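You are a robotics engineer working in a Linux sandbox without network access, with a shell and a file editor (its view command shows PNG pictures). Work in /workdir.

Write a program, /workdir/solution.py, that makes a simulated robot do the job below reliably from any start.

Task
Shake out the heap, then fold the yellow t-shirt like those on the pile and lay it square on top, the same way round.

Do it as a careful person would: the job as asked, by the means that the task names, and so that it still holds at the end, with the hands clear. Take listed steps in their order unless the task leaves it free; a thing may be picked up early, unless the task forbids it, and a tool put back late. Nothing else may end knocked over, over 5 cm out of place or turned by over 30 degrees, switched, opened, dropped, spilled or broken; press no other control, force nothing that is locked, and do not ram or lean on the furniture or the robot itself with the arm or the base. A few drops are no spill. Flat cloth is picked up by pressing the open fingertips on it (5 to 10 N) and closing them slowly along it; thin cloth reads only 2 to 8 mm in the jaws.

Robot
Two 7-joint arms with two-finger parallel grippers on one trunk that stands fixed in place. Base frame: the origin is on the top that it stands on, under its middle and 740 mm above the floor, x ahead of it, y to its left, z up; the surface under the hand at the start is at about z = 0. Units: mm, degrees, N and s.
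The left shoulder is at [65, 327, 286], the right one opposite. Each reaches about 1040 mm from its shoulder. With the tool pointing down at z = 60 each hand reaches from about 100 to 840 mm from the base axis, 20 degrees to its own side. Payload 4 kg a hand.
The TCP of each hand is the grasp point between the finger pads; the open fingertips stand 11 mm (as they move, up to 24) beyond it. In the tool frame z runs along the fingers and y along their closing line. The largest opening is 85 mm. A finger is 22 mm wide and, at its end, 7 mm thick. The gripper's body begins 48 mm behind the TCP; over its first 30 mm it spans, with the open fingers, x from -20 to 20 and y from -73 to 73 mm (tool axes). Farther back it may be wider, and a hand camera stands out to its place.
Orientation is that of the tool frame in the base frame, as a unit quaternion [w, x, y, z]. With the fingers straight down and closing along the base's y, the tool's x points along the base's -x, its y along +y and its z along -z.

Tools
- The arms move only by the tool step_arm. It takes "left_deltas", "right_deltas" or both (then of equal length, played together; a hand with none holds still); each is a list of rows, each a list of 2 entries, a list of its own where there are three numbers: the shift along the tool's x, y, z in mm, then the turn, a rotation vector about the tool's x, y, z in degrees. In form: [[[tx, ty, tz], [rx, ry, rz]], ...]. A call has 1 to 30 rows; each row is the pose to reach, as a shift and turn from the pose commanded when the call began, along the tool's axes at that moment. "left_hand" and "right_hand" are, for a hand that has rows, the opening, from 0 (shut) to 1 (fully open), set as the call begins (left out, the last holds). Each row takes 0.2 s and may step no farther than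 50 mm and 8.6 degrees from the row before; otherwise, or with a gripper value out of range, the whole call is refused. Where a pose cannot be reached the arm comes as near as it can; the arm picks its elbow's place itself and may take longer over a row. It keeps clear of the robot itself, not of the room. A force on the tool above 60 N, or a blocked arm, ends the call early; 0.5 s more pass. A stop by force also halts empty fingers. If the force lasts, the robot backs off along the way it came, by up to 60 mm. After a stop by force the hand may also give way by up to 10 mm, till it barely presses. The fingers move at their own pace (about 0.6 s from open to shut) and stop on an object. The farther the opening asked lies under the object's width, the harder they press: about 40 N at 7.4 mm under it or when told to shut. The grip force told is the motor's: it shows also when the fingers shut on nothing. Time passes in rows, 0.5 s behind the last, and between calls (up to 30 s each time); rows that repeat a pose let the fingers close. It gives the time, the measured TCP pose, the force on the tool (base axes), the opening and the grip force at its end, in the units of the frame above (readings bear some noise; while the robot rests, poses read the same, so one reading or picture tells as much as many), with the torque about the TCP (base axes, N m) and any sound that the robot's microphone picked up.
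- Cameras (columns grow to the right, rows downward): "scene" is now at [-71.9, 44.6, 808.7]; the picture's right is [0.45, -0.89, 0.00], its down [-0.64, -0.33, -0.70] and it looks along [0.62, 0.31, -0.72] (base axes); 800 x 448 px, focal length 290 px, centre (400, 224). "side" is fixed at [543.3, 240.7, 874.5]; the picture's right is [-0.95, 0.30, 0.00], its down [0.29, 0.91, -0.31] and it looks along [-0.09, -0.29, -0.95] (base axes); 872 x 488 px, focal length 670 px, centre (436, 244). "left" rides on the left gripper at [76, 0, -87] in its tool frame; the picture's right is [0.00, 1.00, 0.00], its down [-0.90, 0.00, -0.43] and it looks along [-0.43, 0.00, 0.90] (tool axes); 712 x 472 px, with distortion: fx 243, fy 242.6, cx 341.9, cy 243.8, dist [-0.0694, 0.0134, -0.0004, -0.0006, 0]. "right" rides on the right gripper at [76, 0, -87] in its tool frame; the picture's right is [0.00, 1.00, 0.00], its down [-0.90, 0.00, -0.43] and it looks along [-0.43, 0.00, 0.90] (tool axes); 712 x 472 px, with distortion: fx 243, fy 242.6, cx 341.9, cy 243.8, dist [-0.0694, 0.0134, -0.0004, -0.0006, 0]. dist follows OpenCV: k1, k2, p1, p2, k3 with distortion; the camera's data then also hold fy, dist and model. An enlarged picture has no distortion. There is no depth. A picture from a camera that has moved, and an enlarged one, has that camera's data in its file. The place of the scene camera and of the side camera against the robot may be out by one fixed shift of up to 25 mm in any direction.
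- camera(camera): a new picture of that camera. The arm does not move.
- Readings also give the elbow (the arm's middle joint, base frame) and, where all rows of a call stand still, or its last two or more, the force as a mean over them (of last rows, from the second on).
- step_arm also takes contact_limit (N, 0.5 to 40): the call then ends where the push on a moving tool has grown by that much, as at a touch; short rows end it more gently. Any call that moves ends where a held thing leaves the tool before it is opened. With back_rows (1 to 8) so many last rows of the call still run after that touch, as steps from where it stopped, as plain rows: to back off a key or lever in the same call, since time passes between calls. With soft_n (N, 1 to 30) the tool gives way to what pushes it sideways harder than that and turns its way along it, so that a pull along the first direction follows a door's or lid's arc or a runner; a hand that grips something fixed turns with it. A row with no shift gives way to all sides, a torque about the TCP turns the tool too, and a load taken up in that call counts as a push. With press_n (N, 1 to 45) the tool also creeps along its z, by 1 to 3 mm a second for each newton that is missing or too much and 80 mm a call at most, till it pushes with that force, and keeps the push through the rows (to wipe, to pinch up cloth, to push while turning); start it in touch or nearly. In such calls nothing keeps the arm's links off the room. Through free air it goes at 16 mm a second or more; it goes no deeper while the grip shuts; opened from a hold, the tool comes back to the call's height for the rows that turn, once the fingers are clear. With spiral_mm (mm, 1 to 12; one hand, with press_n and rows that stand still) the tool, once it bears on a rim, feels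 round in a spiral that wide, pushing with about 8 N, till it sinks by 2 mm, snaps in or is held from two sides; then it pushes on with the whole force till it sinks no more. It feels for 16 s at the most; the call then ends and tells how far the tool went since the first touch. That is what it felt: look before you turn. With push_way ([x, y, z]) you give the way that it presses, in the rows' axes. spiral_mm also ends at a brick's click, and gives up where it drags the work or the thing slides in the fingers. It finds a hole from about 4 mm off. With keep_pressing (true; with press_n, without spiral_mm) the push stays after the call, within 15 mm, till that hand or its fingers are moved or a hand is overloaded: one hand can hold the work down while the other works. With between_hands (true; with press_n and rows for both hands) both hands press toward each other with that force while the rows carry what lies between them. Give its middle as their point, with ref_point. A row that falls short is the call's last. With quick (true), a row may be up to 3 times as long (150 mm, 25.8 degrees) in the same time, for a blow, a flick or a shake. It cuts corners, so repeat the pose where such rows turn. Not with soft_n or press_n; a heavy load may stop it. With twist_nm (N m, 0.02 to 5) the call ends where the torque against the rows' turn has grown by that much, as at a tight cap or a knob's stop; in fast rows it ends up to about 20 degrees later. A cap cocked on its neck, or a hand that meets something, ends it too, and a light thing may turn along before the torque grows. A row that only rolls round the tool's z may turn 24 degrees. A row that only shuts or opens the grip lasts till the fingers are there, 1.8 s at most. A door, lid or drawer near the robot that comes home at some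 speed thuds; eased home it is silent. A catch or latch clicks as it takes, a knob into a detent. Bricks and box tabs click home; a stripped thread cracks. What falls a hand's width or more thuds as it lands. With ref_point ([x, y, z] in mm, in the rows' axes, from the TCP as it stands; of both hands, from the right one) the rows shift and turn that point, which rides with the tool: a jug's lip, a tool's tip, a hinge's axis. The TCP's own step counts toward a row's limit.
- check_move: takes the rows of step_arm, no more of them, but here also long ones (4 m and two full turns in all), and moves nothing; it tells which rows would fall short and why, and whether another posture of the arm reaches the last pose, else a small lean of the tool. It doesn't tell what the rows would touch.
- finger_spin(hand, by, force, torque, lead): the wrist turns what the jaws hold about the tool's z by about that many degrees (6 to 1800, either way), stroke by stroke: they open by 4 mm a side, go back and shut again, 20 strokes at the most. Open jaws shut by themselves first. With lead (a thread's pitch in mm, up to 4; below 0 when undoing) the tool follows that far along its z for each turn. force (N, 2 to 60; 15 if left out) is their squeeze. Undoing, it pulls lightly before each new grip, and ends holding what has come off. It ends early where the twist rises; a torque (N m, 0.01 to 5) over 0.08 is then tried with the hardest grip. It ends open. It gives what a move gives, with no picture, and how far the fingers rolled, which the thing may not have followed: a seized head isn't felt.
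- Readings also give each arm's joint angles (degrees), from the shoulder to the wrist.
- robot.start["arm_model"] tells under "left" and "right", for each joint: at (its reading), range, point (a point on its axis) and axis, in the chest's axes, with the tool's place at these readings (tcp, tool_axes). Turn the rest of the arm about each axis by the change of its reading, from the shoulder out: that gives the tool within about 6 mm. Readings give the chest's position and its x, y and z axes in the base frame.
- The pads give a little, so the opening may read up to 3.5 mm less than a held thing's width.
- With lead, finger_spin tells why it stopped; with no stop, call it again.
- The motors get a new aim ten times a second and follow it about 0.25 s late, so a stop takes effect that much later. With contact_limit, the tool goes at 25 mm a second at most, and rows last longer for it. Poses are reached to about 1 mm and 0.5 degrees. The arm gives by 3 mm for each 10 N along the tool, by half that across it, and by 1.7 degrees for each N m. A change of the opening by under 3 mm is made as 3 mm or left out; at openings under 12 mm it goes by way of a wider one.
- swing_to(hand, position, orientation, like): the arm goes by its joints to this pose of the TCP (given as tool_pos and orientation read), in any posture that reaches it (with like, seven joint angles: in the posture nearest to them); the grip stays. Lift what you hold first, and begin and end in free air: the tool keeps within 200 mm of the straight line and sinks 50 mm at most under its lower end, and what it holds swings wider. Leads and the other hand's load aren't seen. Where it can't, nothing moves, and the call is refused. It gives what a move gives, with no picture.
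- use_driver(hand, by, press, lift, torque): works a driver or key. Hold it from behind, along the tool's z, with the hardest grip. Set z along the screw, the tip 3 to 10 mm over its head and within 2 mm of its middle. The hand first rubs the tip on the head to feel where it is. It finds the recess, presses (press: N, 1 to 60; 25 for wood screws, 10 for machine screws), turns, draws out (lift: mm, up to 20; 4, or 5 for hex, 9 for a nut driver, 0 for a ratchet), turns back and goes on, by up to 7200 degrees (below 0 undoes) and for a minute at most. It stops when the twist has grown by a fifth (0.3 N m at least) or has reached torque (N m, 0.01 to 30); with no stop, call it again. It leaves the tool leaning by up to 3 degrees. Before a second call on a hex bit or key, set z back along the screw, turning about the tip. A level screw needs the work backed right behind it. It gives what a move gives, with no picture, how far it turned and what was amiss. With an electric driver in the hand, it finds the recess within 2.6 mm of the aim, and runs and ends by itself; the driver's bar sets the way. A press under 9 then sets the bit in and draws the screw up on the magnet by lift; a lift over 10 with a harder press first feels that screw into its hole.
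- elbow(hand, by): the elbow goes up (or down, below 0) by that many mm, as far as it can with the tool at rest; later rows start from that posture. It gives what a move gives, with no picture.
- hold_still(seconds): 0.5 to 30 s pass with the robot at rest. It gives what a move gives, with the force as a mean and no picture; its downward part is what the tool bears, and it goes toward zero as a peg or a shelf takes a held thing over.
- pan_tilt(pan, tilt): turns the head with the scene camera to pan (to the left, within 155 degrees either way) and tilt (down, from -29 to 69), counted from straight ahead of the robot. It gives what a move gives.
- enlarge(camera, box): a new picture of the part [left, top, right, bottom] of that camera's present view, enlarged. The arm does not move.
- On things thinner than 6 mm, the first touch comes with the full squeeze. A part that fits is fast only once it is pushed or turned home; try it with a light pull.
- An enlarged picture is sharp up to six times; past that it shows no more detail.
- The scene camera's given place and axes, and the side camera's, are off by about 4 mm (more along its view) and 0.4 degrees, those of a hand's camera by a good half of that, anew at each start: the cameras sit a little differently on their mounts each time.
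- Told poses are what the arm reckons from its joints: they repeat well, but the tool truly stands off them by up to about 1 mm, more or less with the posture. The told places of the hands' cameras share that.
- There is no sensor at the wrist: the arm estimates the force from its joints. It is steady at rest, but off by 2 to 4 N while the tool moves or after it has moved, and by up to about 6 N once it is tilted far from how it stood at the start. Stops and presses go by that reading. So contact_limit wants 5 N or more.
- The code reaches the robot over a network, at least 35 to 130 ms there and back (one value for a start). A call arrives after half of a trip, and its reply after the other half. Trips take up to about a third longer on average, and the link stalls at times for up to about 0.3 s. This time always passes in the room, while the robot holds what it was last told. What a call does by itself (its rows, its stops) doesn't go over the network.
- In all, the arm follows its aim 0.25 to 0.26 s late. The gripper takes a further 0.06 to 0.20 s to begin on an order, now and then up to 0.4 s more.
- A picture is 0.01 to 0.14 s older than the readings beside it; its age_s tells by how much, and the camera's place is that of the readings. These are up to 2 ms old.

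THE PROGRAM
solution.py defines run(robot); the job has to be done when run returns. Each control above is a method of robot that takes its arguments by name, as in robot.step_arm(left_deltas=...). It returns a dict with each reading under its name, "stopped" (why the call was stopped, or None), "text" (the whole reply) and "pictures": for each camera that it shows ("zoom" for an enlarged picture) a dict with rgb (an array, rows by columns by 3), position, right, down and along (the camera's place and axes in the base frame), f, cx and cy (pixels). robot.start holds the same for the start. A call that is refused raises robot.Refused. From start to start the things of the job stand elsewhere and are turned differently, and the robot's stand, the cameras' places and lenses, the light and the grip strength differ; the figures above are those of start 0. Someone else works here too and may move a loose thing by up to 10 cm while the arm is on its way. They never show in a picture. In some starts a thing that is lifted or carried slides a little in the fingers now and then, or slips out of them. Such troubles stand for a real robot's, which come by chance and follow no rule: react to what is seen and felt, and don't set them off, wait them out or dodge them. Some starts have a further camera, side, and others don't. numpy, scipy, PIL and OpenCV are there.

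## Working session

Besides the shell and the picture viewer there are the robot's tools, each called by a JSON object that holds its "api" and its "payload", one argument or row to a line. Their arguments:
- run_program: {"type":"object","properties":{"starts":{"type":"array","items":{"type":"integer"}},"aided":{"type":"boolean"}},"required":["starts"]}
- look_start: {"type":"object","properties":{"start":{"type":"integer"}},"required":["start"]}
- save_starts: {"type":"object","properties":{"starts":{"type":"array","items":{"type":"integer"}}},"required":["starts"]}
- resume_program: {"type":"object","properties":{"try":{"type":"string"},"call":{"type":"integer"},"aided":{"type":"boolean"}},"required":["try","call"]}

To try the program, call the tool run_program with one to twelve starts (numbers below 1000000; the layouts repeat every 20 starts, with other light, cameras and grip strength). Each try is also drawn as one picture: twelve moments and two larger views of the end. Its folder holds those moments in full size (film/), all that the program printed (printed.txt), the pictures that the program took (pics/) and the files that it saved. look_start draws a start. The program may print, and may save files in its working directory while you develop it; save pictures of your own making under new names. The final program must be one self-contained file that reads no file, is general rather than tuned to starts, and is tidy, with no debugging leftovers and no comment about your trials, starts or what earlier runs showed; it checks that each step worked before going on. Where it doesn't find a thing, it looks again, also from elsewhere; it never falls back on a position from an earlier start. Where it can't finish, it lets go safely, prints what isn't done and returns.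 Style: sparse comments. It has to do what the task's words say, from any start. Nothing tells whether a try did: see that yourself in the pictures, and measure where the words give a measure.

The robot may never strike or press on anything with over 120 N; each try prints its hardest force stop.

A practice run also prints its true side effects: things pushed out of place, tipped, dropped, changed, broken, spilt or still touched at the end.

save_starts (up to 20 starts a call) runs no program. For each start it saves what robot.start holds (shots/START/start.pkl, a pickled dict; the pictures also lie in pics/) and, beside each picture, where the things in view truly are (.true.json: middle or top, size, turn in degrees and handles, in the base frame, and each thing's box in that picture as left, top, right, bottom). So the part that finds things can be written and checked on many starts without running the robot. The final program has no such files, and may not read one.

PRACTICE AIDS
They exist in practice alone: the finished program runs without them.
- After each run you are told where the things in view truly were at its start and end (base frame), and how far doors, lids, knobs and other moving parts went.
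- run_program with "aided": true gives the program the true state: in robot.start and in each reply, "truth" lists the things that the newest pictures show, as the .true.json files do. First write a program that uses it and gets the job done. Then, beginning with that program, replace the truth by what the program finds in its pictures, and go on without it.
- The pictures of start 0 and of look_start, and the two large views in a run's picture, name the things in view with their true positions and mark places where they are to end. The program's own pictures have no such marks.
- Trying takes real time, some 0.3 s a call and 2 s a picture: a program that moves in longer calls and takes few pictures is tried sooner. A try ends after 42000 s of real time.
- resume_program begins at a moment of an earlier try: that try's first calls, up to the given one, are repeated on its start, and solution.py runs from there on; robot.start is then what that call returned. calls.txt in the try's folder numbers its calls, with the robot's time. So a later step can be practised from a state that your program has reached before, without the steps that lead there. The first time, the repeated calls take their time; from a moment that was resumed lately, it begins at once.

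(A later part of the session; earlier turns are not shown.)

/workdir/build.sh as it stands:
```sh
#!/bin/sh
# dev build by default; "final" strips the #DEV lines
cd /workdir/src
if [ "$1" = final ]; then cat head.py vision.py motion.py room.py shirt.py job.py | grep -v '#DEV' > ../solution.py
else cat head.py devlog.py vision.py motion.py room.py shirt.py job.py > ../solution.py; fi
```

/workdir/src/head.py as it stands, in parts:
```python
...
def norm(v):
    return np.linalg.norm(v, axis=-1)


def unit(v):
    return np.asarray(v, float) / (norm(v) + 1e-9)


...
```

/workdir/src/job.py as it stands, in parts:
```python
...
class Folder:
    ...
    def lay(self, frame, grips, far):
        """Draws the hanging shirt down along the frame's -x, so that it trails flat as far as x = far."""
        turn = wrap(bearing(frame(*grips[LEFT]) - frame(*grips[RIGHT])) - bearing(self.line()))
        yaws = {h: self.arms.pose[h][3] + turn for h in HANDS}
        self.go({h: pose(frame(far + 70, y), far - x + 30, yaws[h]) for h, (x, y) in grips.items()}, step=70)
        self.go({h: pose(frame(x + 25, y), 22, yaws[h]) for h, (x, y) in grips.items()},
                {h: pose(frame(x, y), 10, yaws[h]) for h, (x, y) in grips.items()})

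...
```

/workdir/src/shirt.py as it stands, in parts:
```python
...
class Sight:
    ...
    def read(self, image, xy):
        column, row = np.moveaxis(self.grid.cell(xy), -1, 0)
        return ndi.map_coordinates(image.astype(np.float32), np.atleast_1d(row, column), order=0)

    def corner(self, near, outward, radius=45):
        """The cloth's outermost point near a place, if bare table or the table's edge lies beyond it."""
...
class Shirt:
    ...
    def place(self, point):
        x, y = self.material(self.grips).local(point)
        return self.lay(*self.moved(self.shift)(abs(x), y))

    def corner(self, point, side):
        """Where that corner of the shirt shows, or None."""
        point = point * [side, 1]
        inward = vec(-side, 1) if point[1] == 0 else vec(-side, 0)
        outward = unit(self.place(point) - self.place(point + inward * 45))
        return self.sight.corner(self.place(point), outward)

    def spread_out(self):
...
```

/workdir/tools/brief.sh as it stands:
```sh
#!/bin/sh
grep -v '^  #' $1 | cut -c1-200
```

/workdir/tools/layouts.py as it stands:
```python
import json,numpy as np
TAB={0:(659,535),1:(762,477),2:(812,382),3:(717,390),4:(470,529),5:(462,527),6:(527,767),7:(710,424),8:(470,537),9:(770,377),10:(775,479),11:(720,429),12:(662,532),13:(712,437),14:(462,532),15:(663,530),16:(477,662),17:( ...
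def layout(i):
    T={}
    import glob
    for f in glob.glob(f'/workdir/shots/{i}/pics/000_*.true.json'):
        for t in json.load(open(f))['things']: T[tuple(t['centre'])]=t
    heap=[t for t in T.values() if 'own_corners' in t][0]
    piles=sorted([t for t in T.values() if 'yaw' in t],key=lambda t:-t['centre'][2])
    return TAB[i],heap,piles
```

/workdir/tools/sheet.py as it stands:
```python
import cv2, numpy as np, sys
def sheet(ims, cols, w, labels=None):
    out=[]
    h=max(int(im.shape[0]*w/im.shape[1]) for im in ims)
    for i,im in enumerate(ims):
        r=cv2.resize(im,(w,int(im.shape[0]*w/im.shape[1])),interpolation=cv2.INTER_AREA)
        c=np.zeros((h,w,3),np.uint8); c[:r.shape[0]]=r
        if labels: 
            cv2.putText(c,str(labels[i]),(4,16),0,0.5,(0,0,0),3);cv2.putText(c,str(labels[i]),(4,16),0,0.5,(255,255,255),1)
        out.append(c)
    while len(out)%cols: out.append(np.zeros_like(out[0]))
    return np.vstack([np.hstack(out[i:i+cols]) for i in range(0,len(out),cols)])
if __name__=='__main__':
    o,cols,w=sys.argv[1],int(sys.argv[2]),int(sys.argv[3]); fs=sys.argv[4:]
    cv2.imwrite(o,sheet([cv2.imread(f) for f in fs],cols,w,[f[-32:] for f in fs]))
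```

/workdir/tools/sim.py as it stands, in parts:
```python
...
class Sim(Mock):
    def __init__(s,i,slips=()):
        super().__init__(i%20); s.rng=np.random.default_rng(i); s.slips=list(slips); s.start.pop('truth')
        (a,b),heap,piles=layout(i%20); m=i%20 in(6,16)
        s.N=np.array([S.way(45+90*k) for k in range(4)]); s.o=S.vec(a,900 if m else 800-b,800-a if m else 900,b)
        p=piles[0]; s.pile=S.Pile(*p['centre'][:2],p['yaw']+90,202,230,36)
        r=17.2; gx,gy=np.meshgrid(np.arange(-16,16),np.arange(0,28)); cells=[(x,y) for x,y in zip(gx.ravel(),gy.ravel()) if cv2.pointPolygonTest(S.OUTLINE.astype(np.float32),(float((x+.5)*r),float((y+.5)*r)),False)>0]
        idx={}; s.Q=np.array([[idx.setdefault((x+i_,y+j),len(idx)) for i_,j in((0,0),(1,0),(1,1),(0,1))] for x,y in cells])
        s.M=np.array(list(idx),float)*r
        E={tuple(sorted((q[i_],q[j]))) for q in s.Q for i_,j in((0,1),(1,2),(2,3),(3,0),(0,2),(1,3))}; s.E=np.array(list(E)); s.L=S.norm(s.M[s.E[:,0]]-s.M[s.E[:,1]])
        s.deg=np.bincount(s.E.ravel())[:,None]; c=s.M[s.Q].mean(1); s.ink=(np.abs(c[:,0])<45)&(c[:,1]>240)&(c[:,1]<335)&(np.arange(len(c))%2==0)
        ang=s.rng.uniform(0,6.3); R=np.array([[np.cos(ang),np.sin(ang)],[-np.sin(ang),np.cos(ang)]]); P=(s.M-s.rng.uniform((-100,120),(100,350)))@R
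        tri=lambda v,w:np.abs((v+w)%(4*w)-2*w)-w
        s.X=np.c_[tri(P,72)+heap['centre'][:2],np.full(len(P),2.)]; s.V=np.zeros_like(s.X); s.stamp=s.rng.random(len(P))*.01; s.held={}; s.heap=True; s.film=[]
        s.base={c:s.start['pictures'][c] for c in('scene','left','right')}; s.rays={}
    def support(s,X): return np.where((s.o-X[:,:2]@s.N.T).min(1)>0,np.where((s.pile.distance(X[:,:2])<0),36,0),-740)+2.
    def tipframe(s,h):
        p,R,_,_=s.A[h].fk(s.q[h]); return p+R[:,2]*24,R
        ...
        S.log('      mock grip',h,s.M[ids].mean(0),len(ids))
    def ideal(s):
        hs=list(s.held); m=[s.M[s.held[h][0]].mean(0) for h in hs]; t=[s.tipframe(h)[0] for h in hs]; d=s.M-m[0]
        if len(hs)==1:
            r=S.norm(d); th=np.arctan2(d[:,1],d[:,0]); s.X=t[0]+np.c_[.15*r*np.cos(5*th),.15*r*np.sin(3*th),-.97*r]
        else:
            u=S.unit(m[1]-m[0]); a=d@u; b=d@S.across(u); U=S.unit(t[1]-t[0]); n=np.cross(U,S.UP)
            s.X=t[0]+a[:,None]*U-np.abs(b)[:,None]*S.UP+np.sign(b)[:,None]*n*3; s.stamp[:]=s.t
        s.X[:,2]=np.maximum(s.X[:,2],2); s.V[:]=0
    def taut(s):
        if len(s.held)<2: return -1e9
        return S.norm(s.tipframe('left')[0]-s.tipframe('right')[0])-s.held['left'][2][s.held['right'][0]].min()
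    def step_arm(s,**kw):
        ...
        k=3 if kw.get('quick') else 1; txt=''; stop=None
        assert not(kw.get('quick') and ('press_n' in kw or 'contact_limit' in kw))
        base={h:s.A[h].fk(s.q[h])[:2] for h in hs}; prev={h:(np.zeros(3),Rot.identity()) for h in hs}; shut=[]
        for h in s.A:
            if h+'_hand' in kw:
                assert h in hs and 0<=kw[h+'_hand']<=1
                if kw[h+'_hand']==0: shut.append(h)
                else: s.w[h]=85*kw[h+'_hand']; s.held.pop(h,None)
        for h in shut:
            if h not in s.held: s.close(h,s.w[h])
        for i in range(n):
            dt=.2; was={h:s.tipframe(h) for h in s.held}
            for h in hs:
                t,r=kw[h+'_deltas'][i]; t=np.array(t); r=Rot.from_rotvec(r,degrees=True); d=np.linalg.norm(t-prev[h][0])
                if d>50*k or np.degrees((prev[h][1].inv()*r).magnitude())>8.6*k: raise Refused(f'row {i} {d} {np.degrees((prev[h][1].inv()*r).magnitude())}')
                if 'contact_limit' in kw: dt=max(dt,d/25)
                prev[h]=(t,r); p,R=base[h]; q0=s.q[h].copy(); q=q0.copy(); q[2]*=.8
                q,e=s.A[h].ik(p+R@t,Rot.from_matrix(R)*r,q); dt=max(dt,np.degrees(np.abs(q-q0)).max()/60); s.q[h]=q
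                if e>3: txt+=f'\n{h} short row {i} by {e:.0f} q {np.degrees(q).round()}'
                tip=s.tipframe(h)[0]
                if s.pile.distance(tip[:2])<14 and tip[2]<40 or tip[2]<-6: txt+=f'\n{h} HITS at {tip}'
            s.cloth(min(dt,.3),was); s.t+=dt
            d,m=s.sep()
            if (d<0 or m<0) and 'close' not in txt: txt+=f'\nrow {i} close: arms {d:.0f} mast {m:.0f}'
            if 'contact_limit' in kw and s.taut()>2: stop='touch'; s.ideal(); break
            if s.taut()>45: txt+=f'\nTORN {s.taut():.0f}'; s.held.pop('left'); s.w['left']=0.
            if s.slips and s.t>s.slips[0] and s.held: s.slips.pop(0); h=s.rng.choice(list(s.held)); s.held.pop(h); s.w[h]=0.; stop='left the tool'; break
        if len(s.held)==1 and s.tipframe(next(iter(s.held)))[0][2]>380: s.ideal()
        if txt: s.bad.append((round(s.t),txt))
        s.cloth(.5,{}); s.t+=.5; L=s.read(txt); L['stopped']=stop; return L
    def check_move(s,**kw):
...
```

View /workdir/v/a.png

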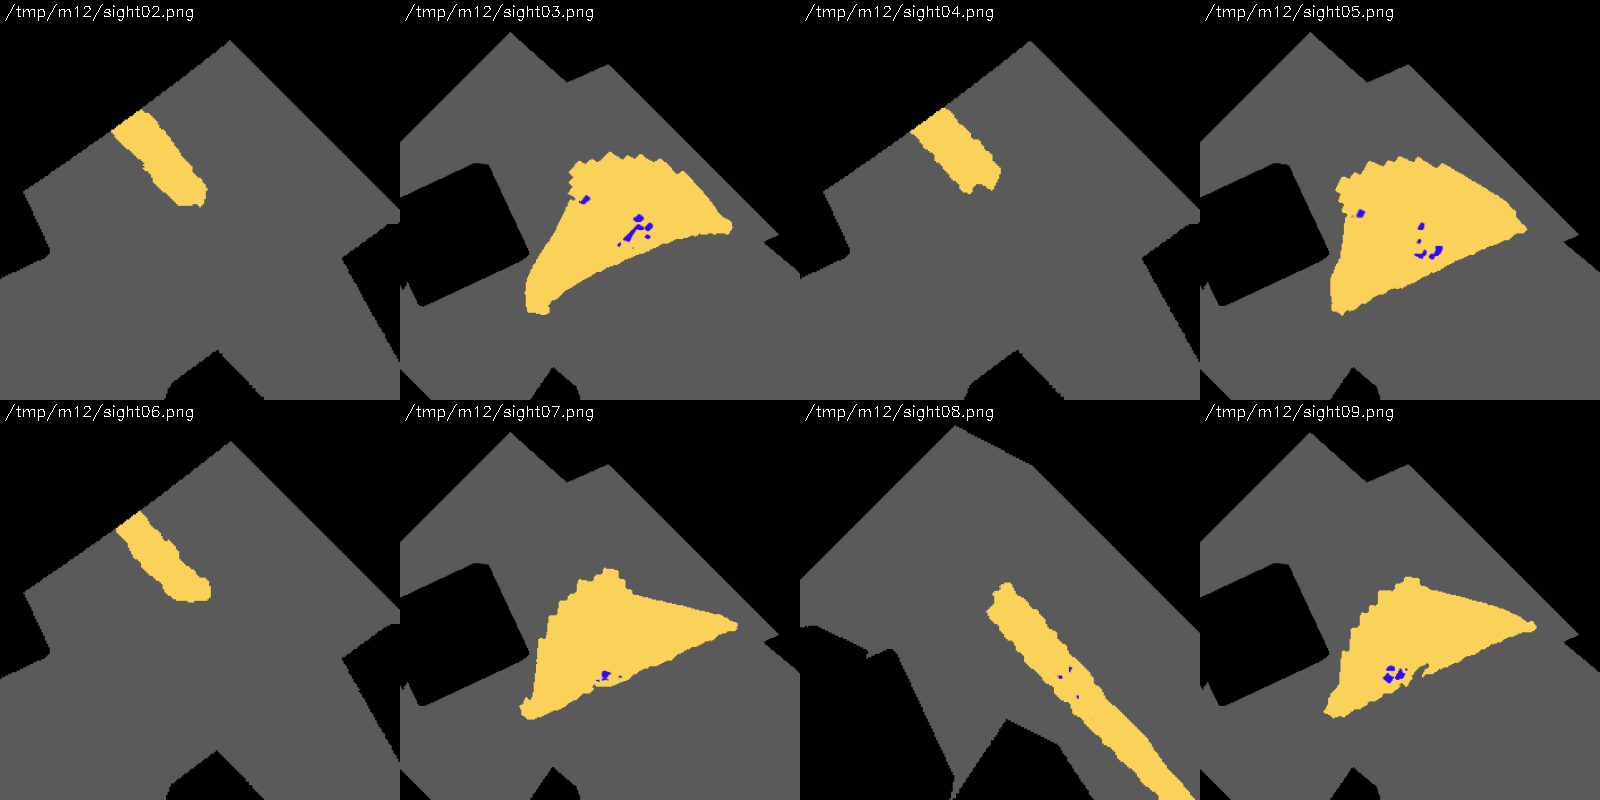

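```bash
cd /workdir && python - <<'E'
p='tools/sim.py'; s=open(p).read()
s=s.replace("""        for h in shut:
""","""        if 'contact_limit' in kw and len(s.held)==2 and s.cheat:
            s.cheat=False; sg=s.rng.choice([-1,1])
            for h,x in zip(list(s.held),(sg,-sg)):
                ids=np.array([S.norm(s.M-(x*240,327)).argmin()]); D=S.norm(s.M[:,None]-s.M[ids]); s.held[h]=(ids,np.zeros((1,3)),D.min(1),D.argmin(1))
        for h in shut:
""")
s=s.replace("s.heap=True; s.film=[]","s.heap=True; s.film=[]; s.cheat=True")
open(p,'w').write(s)
E
(python tools/sim.py 12 0 & python tools/sim.py 4 2; wait) | cut -c1-600; for i in 12 4; do tools/brief.sh /tmp/m$i/log.txt | head -40; done;  python tools/sheet.py v/a.png 4 400 /tmp/m12/sight0[3-6].png /tmp/m0/sight0[3-6].png
```

```text
Not done: the shirt is not folded and stacked
4 t 229 box [ 434. -360.] [ 544. -296.] neck [ 444. -341.] ['LOST the cloth slipped out', 'LOST the cloth slipped out', 'LOST the cloth slipped out', 'LOST the cloth slipped out'] [(53, '\nTORN 55'), (116, '\nTORN 49'), (179, '\nTORN 47'), (228, '\nTORN 65')]
Not done: the shirt is not folded and stacked
12 t 323 box [  25. -544.] [ 192. -307.] neck [ 181. -506.] ['LOST the cloth slipped out', 'LOST the cloth slipped out', 'LOST the cloth slipped out', 'LOST the cloth slipped out'] [(127, '\nTORN 57'), (152, '\nTORN 49'), (178, '\nTORN 55'), (323, '\nTORN 49')]
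Not done: the shirt is not folded and stacked
0 t 250 box [-267. -612.] [-148. -335.] neck [-240. -419.] ['LOST the cloth slipped out', 'LOST the cloth slipped out', 'LOST the cloth slipped out', 'LOST the cloth slipped out'] [(51, '\nTORN 54'), (138, '\nTORN 64'), (186, '\nTORN 55'), (249, '\nTORN 49')]
Not done: the shirt is not folded and stacked
2 t 391 box [  74. -495.] [ 187. -432.] neck [  89. -471.] ['LOST the cloth slipped out'] [(391, '\nTORN 49')]
pile [331. 280.] 115 [201. 229.] 36.0 collar hand left [(np.float64(16.6), array([ 360., -200.]), 42), (np.float64(5.5), array([ 270., -130.]), 45)]
      mock grip right [-52. 430.] 1
   sight 1 [261. -38.]
      mock grip left [-120.   17.] 5
   sight 2 [ 364. -103.]
      mock grip right [175. 401.] 20
span 490
   sight 3 [403. -32.]
shirt fit 0.93 (array([234., 333.]), array([-234.,  333.])) [0. 0. 0.]
   flat 1.0 0.75 0.71
hems [array([ 617., -121.]), array([479., 189.])] [112.6, 0.3]
      mock grip left [155.  26.] 2
      mock grip right [-155.   26.] 2
span 336
   sight 4 [450.  38.]
shirt fit 0.9 (array([153.,  18.]), array([-153.,   66.])) [  0. -12.   0.]
   flat 0.91 0.93 0.59
hems [array([ 389., -233.]), array([274.,  87.])] [121.6, 0.1]
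      mock grip left [144. 169.] 5
      mock grip right [-169.   38.] 5
span 337
   sight 5 [450.  38.]
shirt fit 0.83 (array([153., 114.]), array([-156.,  162.])) [ 6. 42.  0.]
   flat 0.92 0.65 0.48
hems [array([ 451., -106.]), array([334., 143.])] [111.2, 1.5]
      mock grip left [ 63. 338.] 3
      mock grip right [-146.  215.] 4
span 270
LOST the cloth slipped out
   sight 6 [556.  53.]
      mock grip left [227. 360.] 11
span 407
LOST the cloth slipped out
   sight 7 [556.  53.]
      mock grip left [228. 352.] 11
span 406
LOST the cloth slipped out
   sight 8 [556.  53.]
      mock grip left [219. 321.] 11
span 396
pile [187. 134.] 108 [202. 230.] 34.0 collar hand left [(np.float64(61.4), array([ 220., -180.]), 24), (np.float64(14.7), array([ 240., -230.]), 51)]
      mock grip right [-52.   0.] 1
   sight 1 [469. -21.]
      mock grip left [ 89. 405.] 28
   sight 2 [ 341. -212.]
      mock grip right [-120.   15.] 10
span 526
LOST the cloth slipped out
   sight 3 [465.  41.]
      mock grip left [-155.   20.] 6
span 523
   sight 4 [416. -48.]
shirt fit 0.94 (array([234., 333.]), array([-153.,   42.])) [  0. -12.   1.]
   flat 0.76 0.88 0.69
      mock grip left [-232.  327.] 6
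   sight 5 [ 341. -212.]
      mock grip right [177.  92.] 11
span 487
LOST the cloth slipped out
   sight 6 [465.  41.]
      mock grip left [-219.  371.] 11
span 445
   sight 7 [416. -48.]
shirt fit 0.54 (array([180., 396.]), array([-153.,   90.])) [ 0. 12.  0.]
   flat 0.6 0.49 0.53
      mock grip left [-212.  368.] 18
   sight 8 [ 341. -212.]
      mock grip right [150.  31.] 10
span 488
LOST the cloth slipped out
   sight 9 [465.  41.]
      mock grip left [-222.  367.] 11
span 483
   sight 10 [416. -48.]
shirt fit 0.8 (array([153.,  18.]), array([-108.,  432.])) [6. 6. 0.]
   flat 0.74 0.71 0.44
hems [array([ 125., -146.]), array([ 455., -173.])] [29.3, 22.5]
      mock grip left [198. 378.] 2
      mock grip right [153.  52.] 15
span 329
```

View /workdir/v/a.png

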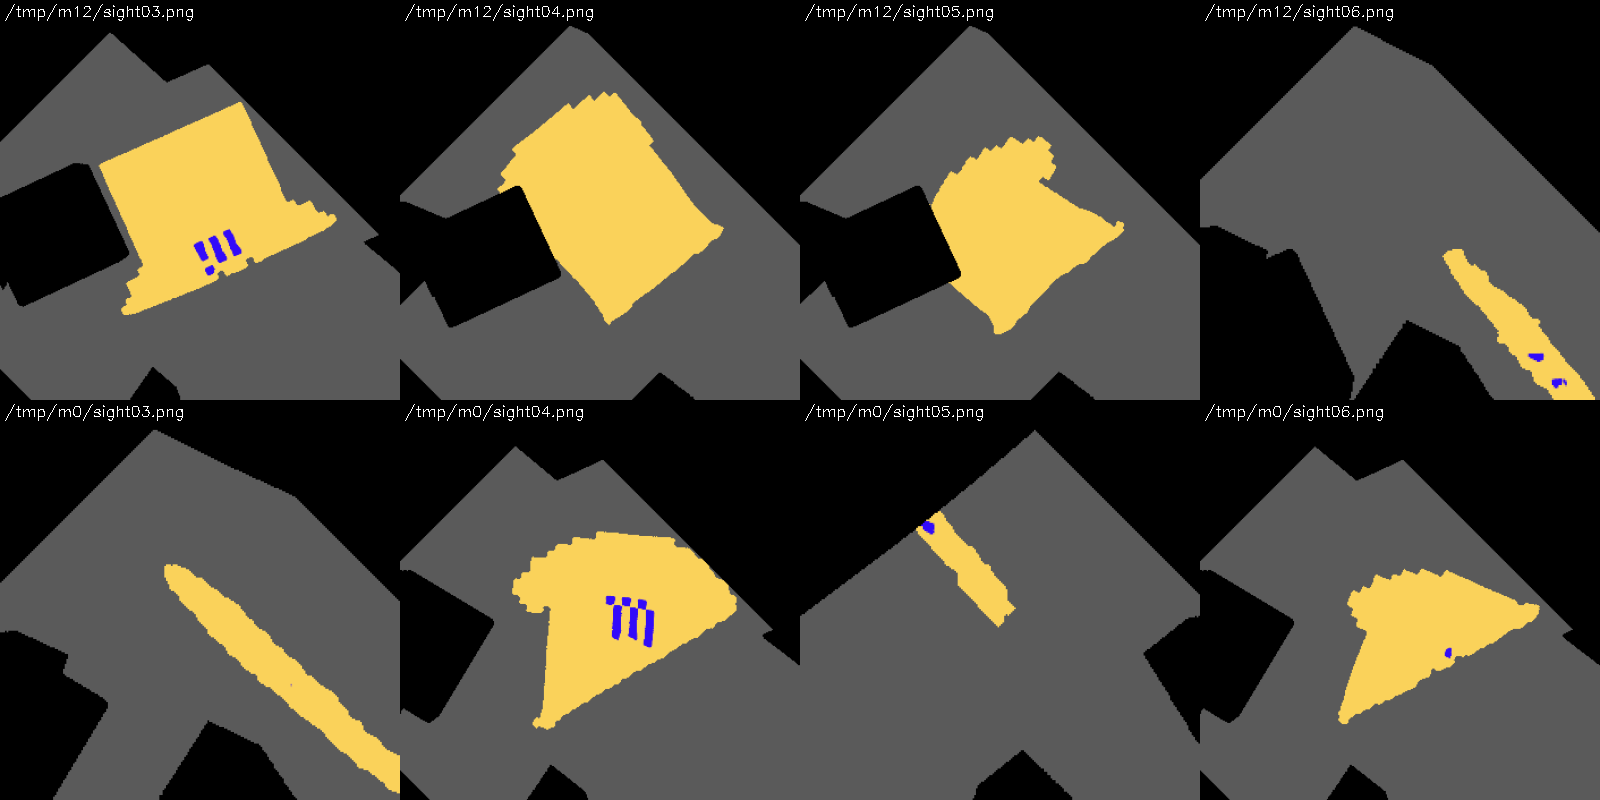

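```bash
cd /workdir && python - <<'E'
p='tools/sim.py'; s=open(p).read()
s=s.replace("""        if txt: s.bad.append((round(s.t),txt))
""","""        if len(s.held)==2 and s.hung and max(s.tipframe(h)[0][2] for h in s.held)<15: s.ideal(True)
        if txt: s.bad.append((round(s.t),txt))
""")
s=s.replace("def ideal(s):","def ideal(s,laid=False):")
s=s.replace("""            s.X=t[0]+a[:,None]*U-np.abs(b)[:,None]*S.UP+np.sign(b)[:,None]*n*3; s.stamp[:]=s.t
""","""            s.hung=not laid; s.stamp[:]=s.t; t0=(t[0]+t[1])/2-U*S.norm(m[1]-m[0])/2
            if laid: s.X=t0+a[:,None]*U+np.abs(b)[:,None]*n*np.sign((s.X-t0).mean(0)@n); s.X[:,2]=s.support(s.X).clip(0); s.stamp+=.001*np.sign(b)*-np.sign(b.mean())
            else: s.X=t0+a[:,None]*U-np.abs(b)[:,None]*S.UP+np.sign(b)[:,None]*n*3
""")
s=s.replace("s.cheat=True","s.cheat=True; s.hung=False").replace("s.taut()>45","s.taut()>90")
open(p,'w').write(s)
E
(python tools/sim.py 12 0 & python tools/sim.py 4 2; wait) | cut -c1-600; for i in 12 4; do tools/brief.sh /tmp/m$i/log.txt | head -50; done;  python tools/sheet.py v/a.png 5 350 /tmp/m12/sight0[3-7].png /tmp/m0/sight0[3-7].png /tmp/m4/sight0[3-7].png
```

```text
Not done: the shirt is not folded and stacked
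12 t 452 box [-338. -567.] [-199.  -62.] neck [-244. -279.] [] []
Not done: the shirt is not folded and stacked
4 t 464 box [-135. -280.] [258.  37.] neck [ 70. -88.] [] []
Not done: the shirt is not folded and stacked
2 t 438 box [-440. -378.] [-137.    3.] neck [-327. -126.] [] []
Not done: the shirt is not folded and stacked
0 t 463 box [-595. -432.] [-276.   10.] neck [-466. -195.] [] []
pile [331. 280.] 115 [201. 229.] 36.0 collar hand left [(np.float64(16.6), array([ 360., -200.]), 42), (np.float64(5.5), array([ 270., -130.]), 45)]
      mock grip right [-52. 430.] 1
   sight 1 [261. -38.]
      mock grip left [-120.   17.] 5
   sight 2 [ 364. -103.]
      mock grip right [175. 401.] 20
span 490
   sight 3 [403. -32.]
shirt fit 0.93 (array([219., 309.]), array([-234.,  333.])) [ 0. 18.  0.]
   flat 1.0 0.75 0.69
hems [array([ 617., -124.]), array([478., 187.])] [112.5, 0.3]
      mock grip left [155.  26.] 2
      mock grip right [-155.   26.] 2
span 337
   sight 4 [450.  38.]
shirt fit 0.9 (array([153.,  42.]), array([-153.,   42.])) [ 0. 12.  0.]
   flat 0.94 0.92 0.48
hems [array([ 440., -163.]), array([240.,  60.])] [77.8, 0.0]
      mock grip left [159. 159.] 4
      mock grip right [-146.  163.] 4
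span 342
   sight 5 [450.  38.]
shirt fit 0.88 (array([156., 186.]), array([-156.,  186.])) [ 0. -6.  0.]
   flat 0.99 0.61 0.42
hems [array([ 580., -126.]), array([355., 153.])] [85.3, 2.3]
      mock grip left [155. 391.] 4
      mock grip right [-198.  370.] 4
span 350
   sight 6 [450.  38.]
shirt fit 0.88 (array([180., 396.]), array([-180.,  396.])) [-12.  12.   0.]
   flat 0.96 0.83 0.6
      mock grip left [-158.   14.] 5
   sight 7 [ 364. -103.]
      mock grip right [199. 375.] 16
span 520
   sight 8 [403. -32.]
shirt fit 0.48 (array([153.,  42.]), array([-156.,  411.])) [-48. -12.  -4.]
   flat 1.0 0.22 0.24
      mock grip left [-155.   22.] 7
   sight 9 [ 364. -103.]
      mock grip right [224. 361.] 11
span 526
   sight 10 [403. -32.]
shirt fit 0.28 (array([153.,  42.]), array([-156.,  411.])) [-48. -12.   1.]
   flat 0.81 0.19 0.22
      mock grip left [-153.   28.] 10
   sight 11 [ 364. -103.]
      mock grip right [193. 388.] 15
span 475
   sight 12 [403. -32.]
pile [187. 134.] 108 [202. 230.] 34.0 collar hand left [(np.float64(61.4), array([ 220., -180.]), 24), (np.float64(14.7), array([ 240., -230.]), 51)]
      mock grip right [-52.   0.] 1
   sight 1 [469. -21.]
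      mock grip left [ 89. 405.] 28
   sight 2 [ 341. -212.]
      mock grip right [-120.   15.] 10
span 526
   sight 3 [416. -48.]
shirt fit 0.74 (array([153.,  42.]), array([-234.,  333.])) [ 0. 12. -1.]
   flat 0.75 0.77 0.33
      mock grip right [232. 327.] 15
   sight 4 [465.  41.]
      mock grip left [-172.   72.] 5
span 472
   sight 5 [416. -48.]
shirt fit 0.61 (array([ 36., 444.]), array([-15.,  18.])) [-48.  48.   7.]
   flat 0.54 0.54 0.41
      mock grip right [226. 324.] 19
   sight 6 [465.  41.]
      mock grip left [-186.  118.] 6
span 444
   sight 7 [416. -48.]
shirt fit 0.43 (array([ 12., 438.]), array([-15.,  18.])) [-48.   6.  10.]
   flat 0.55 0.33 0.39
      mock grip right [215. 333.] 25
   sight 8 [465.  41.]
      mock grip left [-183.   92.] 8
span 438
   sight 9 [416. -48.]
shirt fit 0.53 (array([ 12., 438.]), array([-15.,  18.])) [-48.  48.   1.]
   flat 0.52 0.38 0.45
      mock grip right [202. 339.] 34
   sight 10 [465.  41.]
      mock grip left [-159.   22.] 4
span 429
   sight 11 [416. -48.]
shirt fit 0.8 (array([156., 210.]), array([-234.,  333.])) [ 6. 30.  0.]
   flat 0.71 0.77 0.48
      mock grip left [-144.   30.] 11
   sight 12 [ 341. -212.]
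      mock grip right [189. 389.] 18
span 473
   sight 13 [416. -48.]
shirt fit 0.78 (array([180., 396.]), array([-153.,   90.])) [-24.  12.   0.]
   flat 0.61 0.73 0.67
      mock grip left [-237.  337.] 5
   sight 14 [ 341. -212.]
      mock grip right [161.  37.] 6
span 484
   sight 15 [416. -48.]
```

View /workdir/v/a.png

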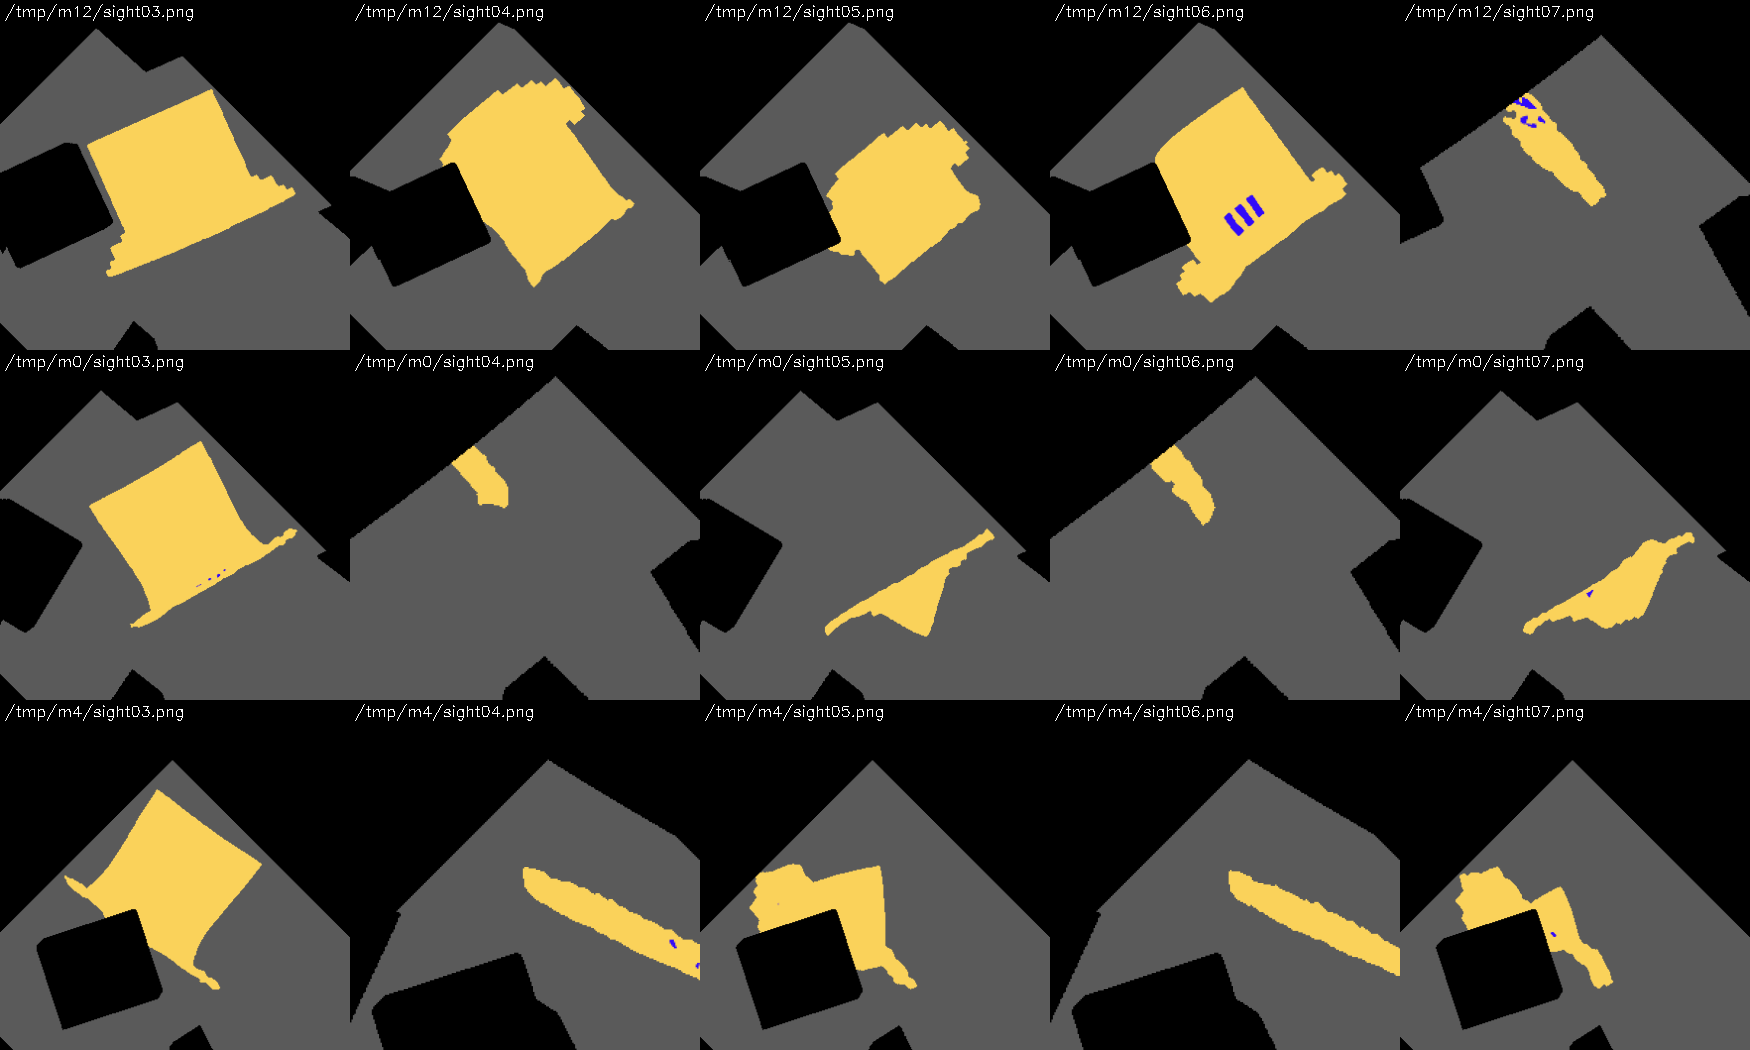

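```bash
cd /workdir && python - <<'E'
p='tools/sim.py'; s=open(p).read()
s=s.replace("s.taut()>2: stop","s.taut()>-22: stop")
open(p,'w').write(s)
p='src/shirt.py'; s=open(p).read()
s=s.replace("""        point = point * [side, 1]
        inward""","""        point = point * [side, 1]
        for grip, other in (self.grips, self.grips[::-1]):
            if norm(point - grip) < 60:
                return self.sight.corner(self.place(grip), unit(unit(self.place(grip) - self.place(other)) - self.lay.x * .7), 60)
        inward""")
open(p,'w').write(s)
E
./build.sh; (python tools/sim.py 12 0 & python tools/sim.py 4 2; wait) | cut -c1-600; for i in 12 4; do tools/brief.sh /tmp/m$i/log.txt | head -40; done;  python tools/sheet.py v/a.png 5 350 /tmp/m12/sight0[3-7].png /tmp/m0/sight0[3-7].png /tmp/m4/sight0[3-7].png
```

```text
Not done: the shirt is not folded and stacked
12 t 438 box [-255. -570.] [ 86. -71.] neck [ -43. -471.] [] []
Not done: the shirt is not folded and stacked
4 t 432 box [-137. -275.] [260.  49.] neck [38.  3.] [] []
Not done: the shirt is not folded and stacked
2 t 391 box [-481. -386.] [-111.    1.] neck [-314. -203.] ['LOST a hand did not get there'] [(248, '\nrow 0 close: arms -29 mast 209'), (249, '\nrow 0 close: arms -64 mast 215'), (250, '\nrow 0 close: arms -25 mast 199'), (251, '\nrow 0 close: arms -25 mast 197'), (252, '\nrow 0 close: arms -28 mast 194'), (254, '\nrow 0 close: arms -52 mast 204'), (261, '\nleft short row 3 by 15 q [-171.  -50.  -93.   39.  -61.  114.  -50.]'), (267, '\nleft short row 0 by 12 q [-173.  -69.  -91.  138.  
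Not done: the shirt is not folded and stacked
0 t 408 box [-588. -428.] [-283.   24.] neck [-505. -180.] [] []
pile [331. 280.] 115 [201. 229.] 36.0 collar hand left [(np.float64(16.6), array([ 360., -200.]), 42), (np.float64(5.5), array([ 270., -130.]), 45)]
      mock grip right [-52. 430.] 1
   sight 1 [261. -38.]
      mock grip left [-120.   17.] 5
   sight 2 [ 364. -103.]
      mock grip right [175. 401.] 20
span 490
   sight 3 [403. -32.]
shirt fit 0.93 (array([219., 309.]), array([-234.,  333.])) [ 0. 18.  0.]
   flat 1.0 0.75 0.69
hems [array([ 617., -124.]), array([478., 187.])] [112.5, 0.3]
      mock grip left [155.  26.] 2
      mock grip right [-155.   26.] 2
span 337
   sight 4 [450.  38.]
shirt fit 0.9 (array([153.,  42.]), array([-153.,   42.])) [ 0. 12.  0.]
   flat 0.94 0.92 0.48
hems [array([ 378., -237.]), array([169.,  17.])] [82.6, 0.1]
      mock grip left [158.  52.] 6
      mock grip right [-156.   41.] 11
span 328
   sight 5 [450.  38.]
shirt fit 0.92 (array([153.,  90.]), array([-153.,  114.])) [0. 6. 0.]
   flat 0.95 0.8 0.5
hems [array([ 483., -143.]), array([300., 128.])] [94.8, 2.5]
      mock grip left [146. 249.] 4
      mock grip right [-146.  198.] 4
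span 327
   sight 6 [450.  38.]
shirt fit 0.86 (array([156., 210.]), array([-156.,  258.])) [-6.  0.  0.]
   flat 0.99 0.48 0.45
hems [array([ 543., -147.]), array([383., 139.])] [101.8, 0.1]
      mock grip left [107. 286.] 5
      mock grip right [-192.  167.] 7
span 328
   sight 7 [450.  38.]
shirt fit 0.38 (array([156., 186.]), array([-156.,  282.])) [-36.  30.  -2.]
   flat 0.96 0.25 0.11
      mock grip left [-220.  278.] 11
   sight 8 [ 364. -103.]
pile [187. 134.] 108 [202. 230.] 34.0 collar hand left [(np.float64(61.4), array([ 220., -180.]), 24), (np.float64(14.7), array([ 240., -230.]), 51)]
      mock grip right [-52.   0.] 1
   sight 1 [469. -21.]
      mock grip left [ 89. 405.] 28
   sight 2 [ 341. -212.]
      mock grip right [-120.   15.] 10
span 482
   sight 3 [416. -48.]
shirt fit 0.94 (array([219., 309.]), array([-219.,  309.])) [6. 6. 0.]
   flat 0.81 0.89 0.8
hems [array([ 443., -281.]), array([643.,  -3.])] [89.0, 0.2]
      mock grip left [-155.   26.] 2
      mock grip right [155.  26.] 2
span 338
   sight 4 [447. -61.]
shirt fit 0.91 (array([153.,  42.]), array([-153.,   42.])) [ 0. -6.  0.]
   flat 0.99 0.91 0.4
hems [array([ 361., -329.]), array([168., -65.])] [88.2, 2.5]
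      mock grip left [-160.   52.] 7
      mock grip right [158.  42.] 11
span 327
   sight 5 [447. -61.]
shirt fit 0.92 (array([153.,  90.]), array([-153.,  114.])) [ 0. 12. -1.]
   flat 0.99 0.8 0.56
hems [array([ 466., -245.]), array([302.,  39.])] [102.1, 2.1]
      mock grip left [-151.  248.] 5
      mock grip right [146. 198.] 4
span 327
   sight 6 [447. -61.]
shirt fit 0.89 (array([156., 210.]), array([-156.,  258.])) [0. 6. 0.]
   flat 0.99 0.49 0.51
      mock grip left [-126.  164.] 9
   sight 7 [ 341. -212.]
      mock grip right [197. 248.] 17
span 290
   sight 8 [416. -48.]
shirt fit 0.34 (array([156., 210.]), array([-156.,  234.])) [-48.  12.   0.]
   flat 0.52 0.37 0.23
      mock grip left [-206.  294.] 14
   sight 9 [ 341. -212.]
```

View /workdir/v/a.png

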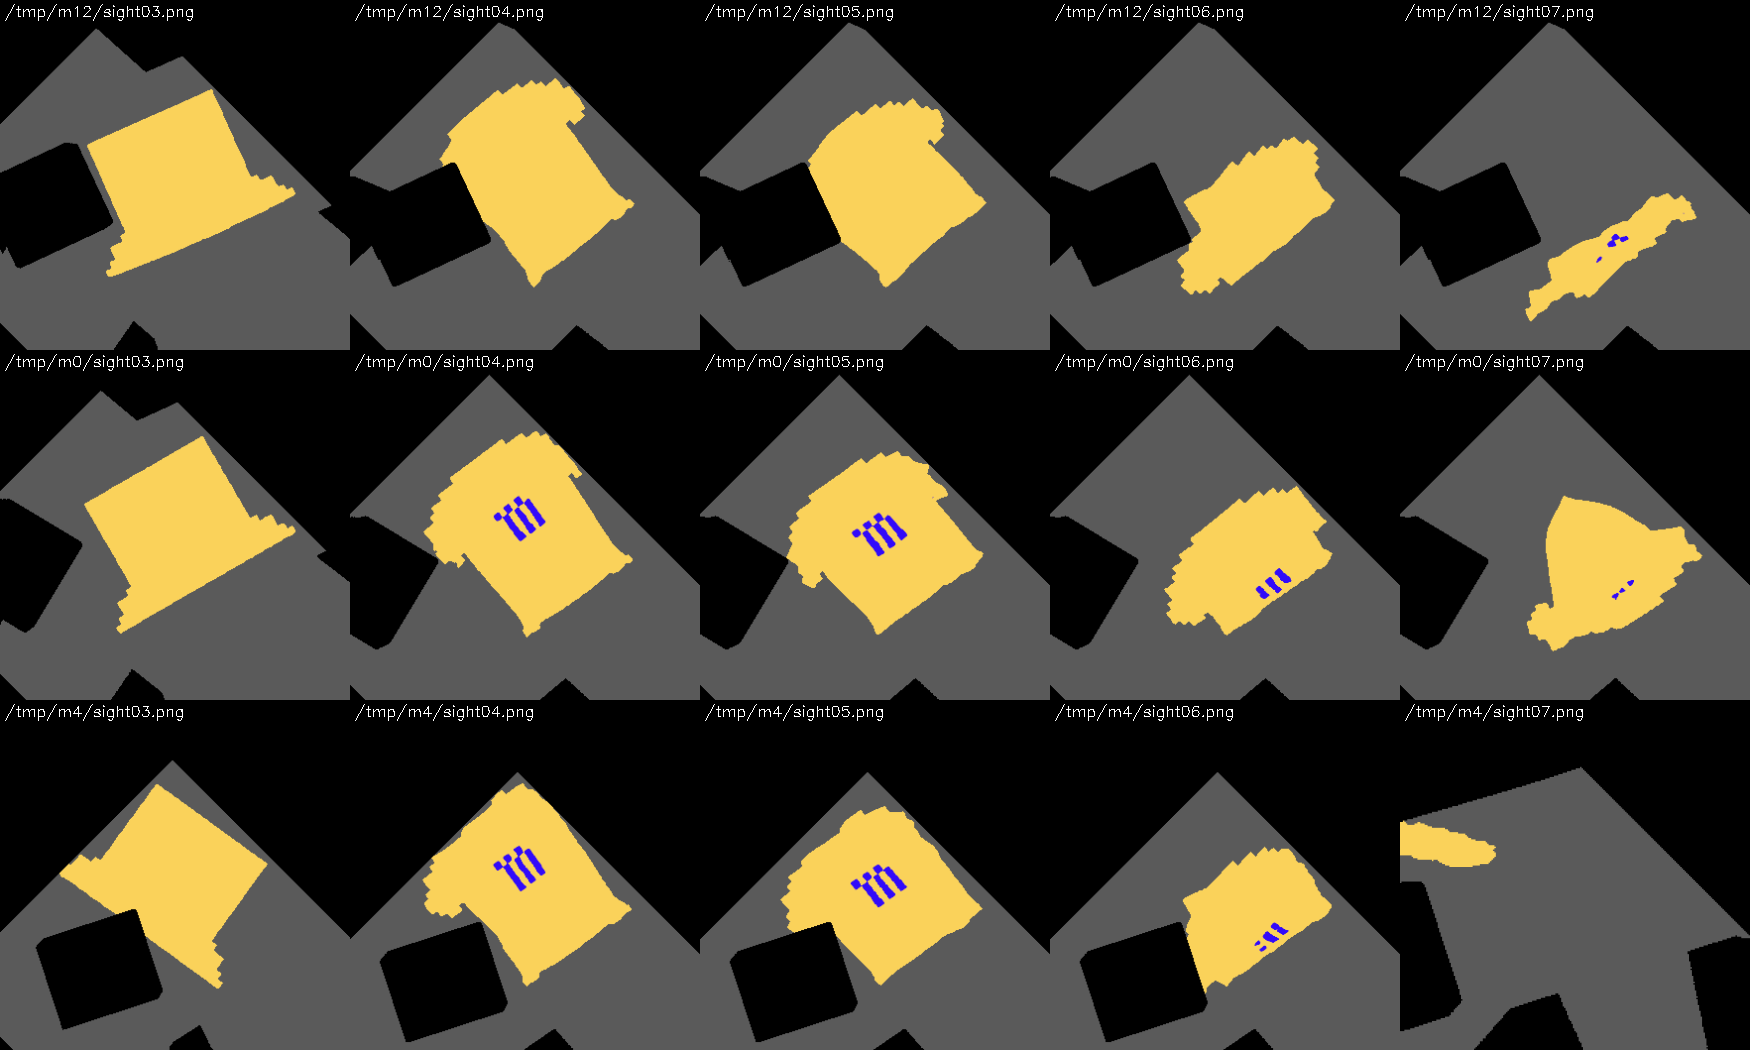

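```bash
cd /workdir && grep -n "hung" tools/sim.py | cut -c1-200; grep -n "spread/lay" /tmp/m0/log.txt | head -4 | cut -c1-250; grep -n "spread/hang" /tmp/m0/log.txt | head -8 | cut -c1-250
```

```text
19:        s.X=np.c_[tri(P,72)+heap['centre'][:2],np.full(len(P),2.)]; s.V=np.zeros_like(s.X); s.stamp=s.rng.random(len(P))*.01; s.held={}; s.heap=True; s.film=[]; s.cheat=True; s.hung=False
55:            s.hung=not laid; s.stamp[:]=s.t; t0=(t[0]+t[1])/2-U*S.norm(m[1]-m[0])/2
96:        if len(s.held)==2 and s.hung and max(s.tipframe(h)[0][2] for h in s.held)<15: s.ideal(True)
48:  #41 t=50.7 spread/lay 4 L[510. 311. 389.] F[0. 0. 0.] w4.0 q[  12.   19.   15.   69.   -5.   93. -118.] R[ 742. -109.  387.] F[0. 0. 0.] w4.0 q[ 18.  45.  -1.  28.   1.  84. 102.]  
49:  #42 t=53.9 spread/lay 13 L[161. 106.  34.] F[0. 0. 0.] w4.0 q[  61.   30.   -6.  138.   10.   17. -169.] R[ 400. -308.   34.] F[0. 0. 0.] w4.0 q[  3.  33.  -1. 126.   2.  20. 115.]  
71:  #57 t=74.5 spread/lay 5 L[598. 305. 492.] F[0. 0. 0.] w4.0 q[  6.  28.  10.  35.  -6. 106.  54.] R[784.  25. 485.] F[0. 0. 0.] w4.0 q[ 26.  42.   0.  29.  -0.  62. -80.]  
72:  #58 t=78.3 spread/lay 16 L[191.   6.  34.] F[0. 0. 0.] w4.0 q[ 66.  34.  -2. 125.   3.  22. -17.] R[ 388. -266.   34.] F[0. 0. 0.] w4.0 q[ 10.  33.  -1. 127.   1.  20. -66.]  
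43:  #37 t=43.0 spread/hang 8 L[328. 153. 419.] F[0. 0. 0.] w4.0 q[  37.    1.    4.   85.   -0.   94. -153.] R[ 522. -186.  419.] F[0. 0. 0.] w4.0 q[  9.  26. -16.  54.   7. 101.  98.]  
44:  #38 t=45.4 spread/hang 5 L[305. 192. 419.] F[0. 0. 0.] w4.0 q[  35.   -5.    5.   90.    0.   94. -149.] R[ 546. -225.  419.] F[0. 0. 0.] w4.0 q[  6.  27. -12.  51.   5. 102. 104.] STOP touch 
45:  #39 t=48.0 spread/hang 10 L[312. 180. 419.] F[0. 0. 0.] w4.0 q[  34.   -3.    4.   89.    0.   94. -150.] R[ 538. -213.  419.] F[0. 0. 0.] w4.0 q[ 12.  26.  -4.  52.   2. 102. 105.]  
46:  #40 t=49.4 spread/hang 4 L[301. 198. 419.] F[0. 0. 0.] w4.0 q[  33.   -5.    4.   91.    0.   94. -149.] R[ 548. -231.  419.] F[0. 0. 0.] w4.0 q[ 10.  27.  -3.  50.   1. 102. 108.] STOP touch 
66:  #53 t=67.5 spread/hang 8 L[380. 117. 522.] F[0. 0. 0.] w4.0 q[ 34.   7.   1.  59.  -0. 106.  21.] R[ 546. -119.  521.] F[0. 0. 0.] w4.0 q[ 24.  26.   1.  35.  -0. 106. -77.]  
67:  #54 t=68.9 spread/hang 7 L[366. 135. 521.] F[0. 0. 0.] w4.0 q[ 33.   4.   1.  62.  -0. 106.  22.] R[ 559. -139.  521.] F[0. 0. 0.] w4.0 q[ 21.  26.   1.  34.  -1. 106. -75.] STOP touch 
68:  #55 t=71.6 spread/hang 10 L[375. 124. 522.] F[0. 0. 0.] w4.0 q[ 36.   6.   3.  60.  -0. 106.  21.] R[ 551. -127.  521.] F[0. 0. 0.] w4.0 q[ 22.  25.  -0.  35.  -0. 105. -76.]  
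69:  #56 t=73.0 spread/hang 7 L[361. 142. 521.] F[0. 0. 0.] w4.0 q[ 35.   3.   3.  64.  -0. 105.  22.] R[ 564. -145.  521.] F[0. 0. 0.] w4.0 q[ 20.  26.   0.  34.  -0. 105. -74.] STOP touch 
```

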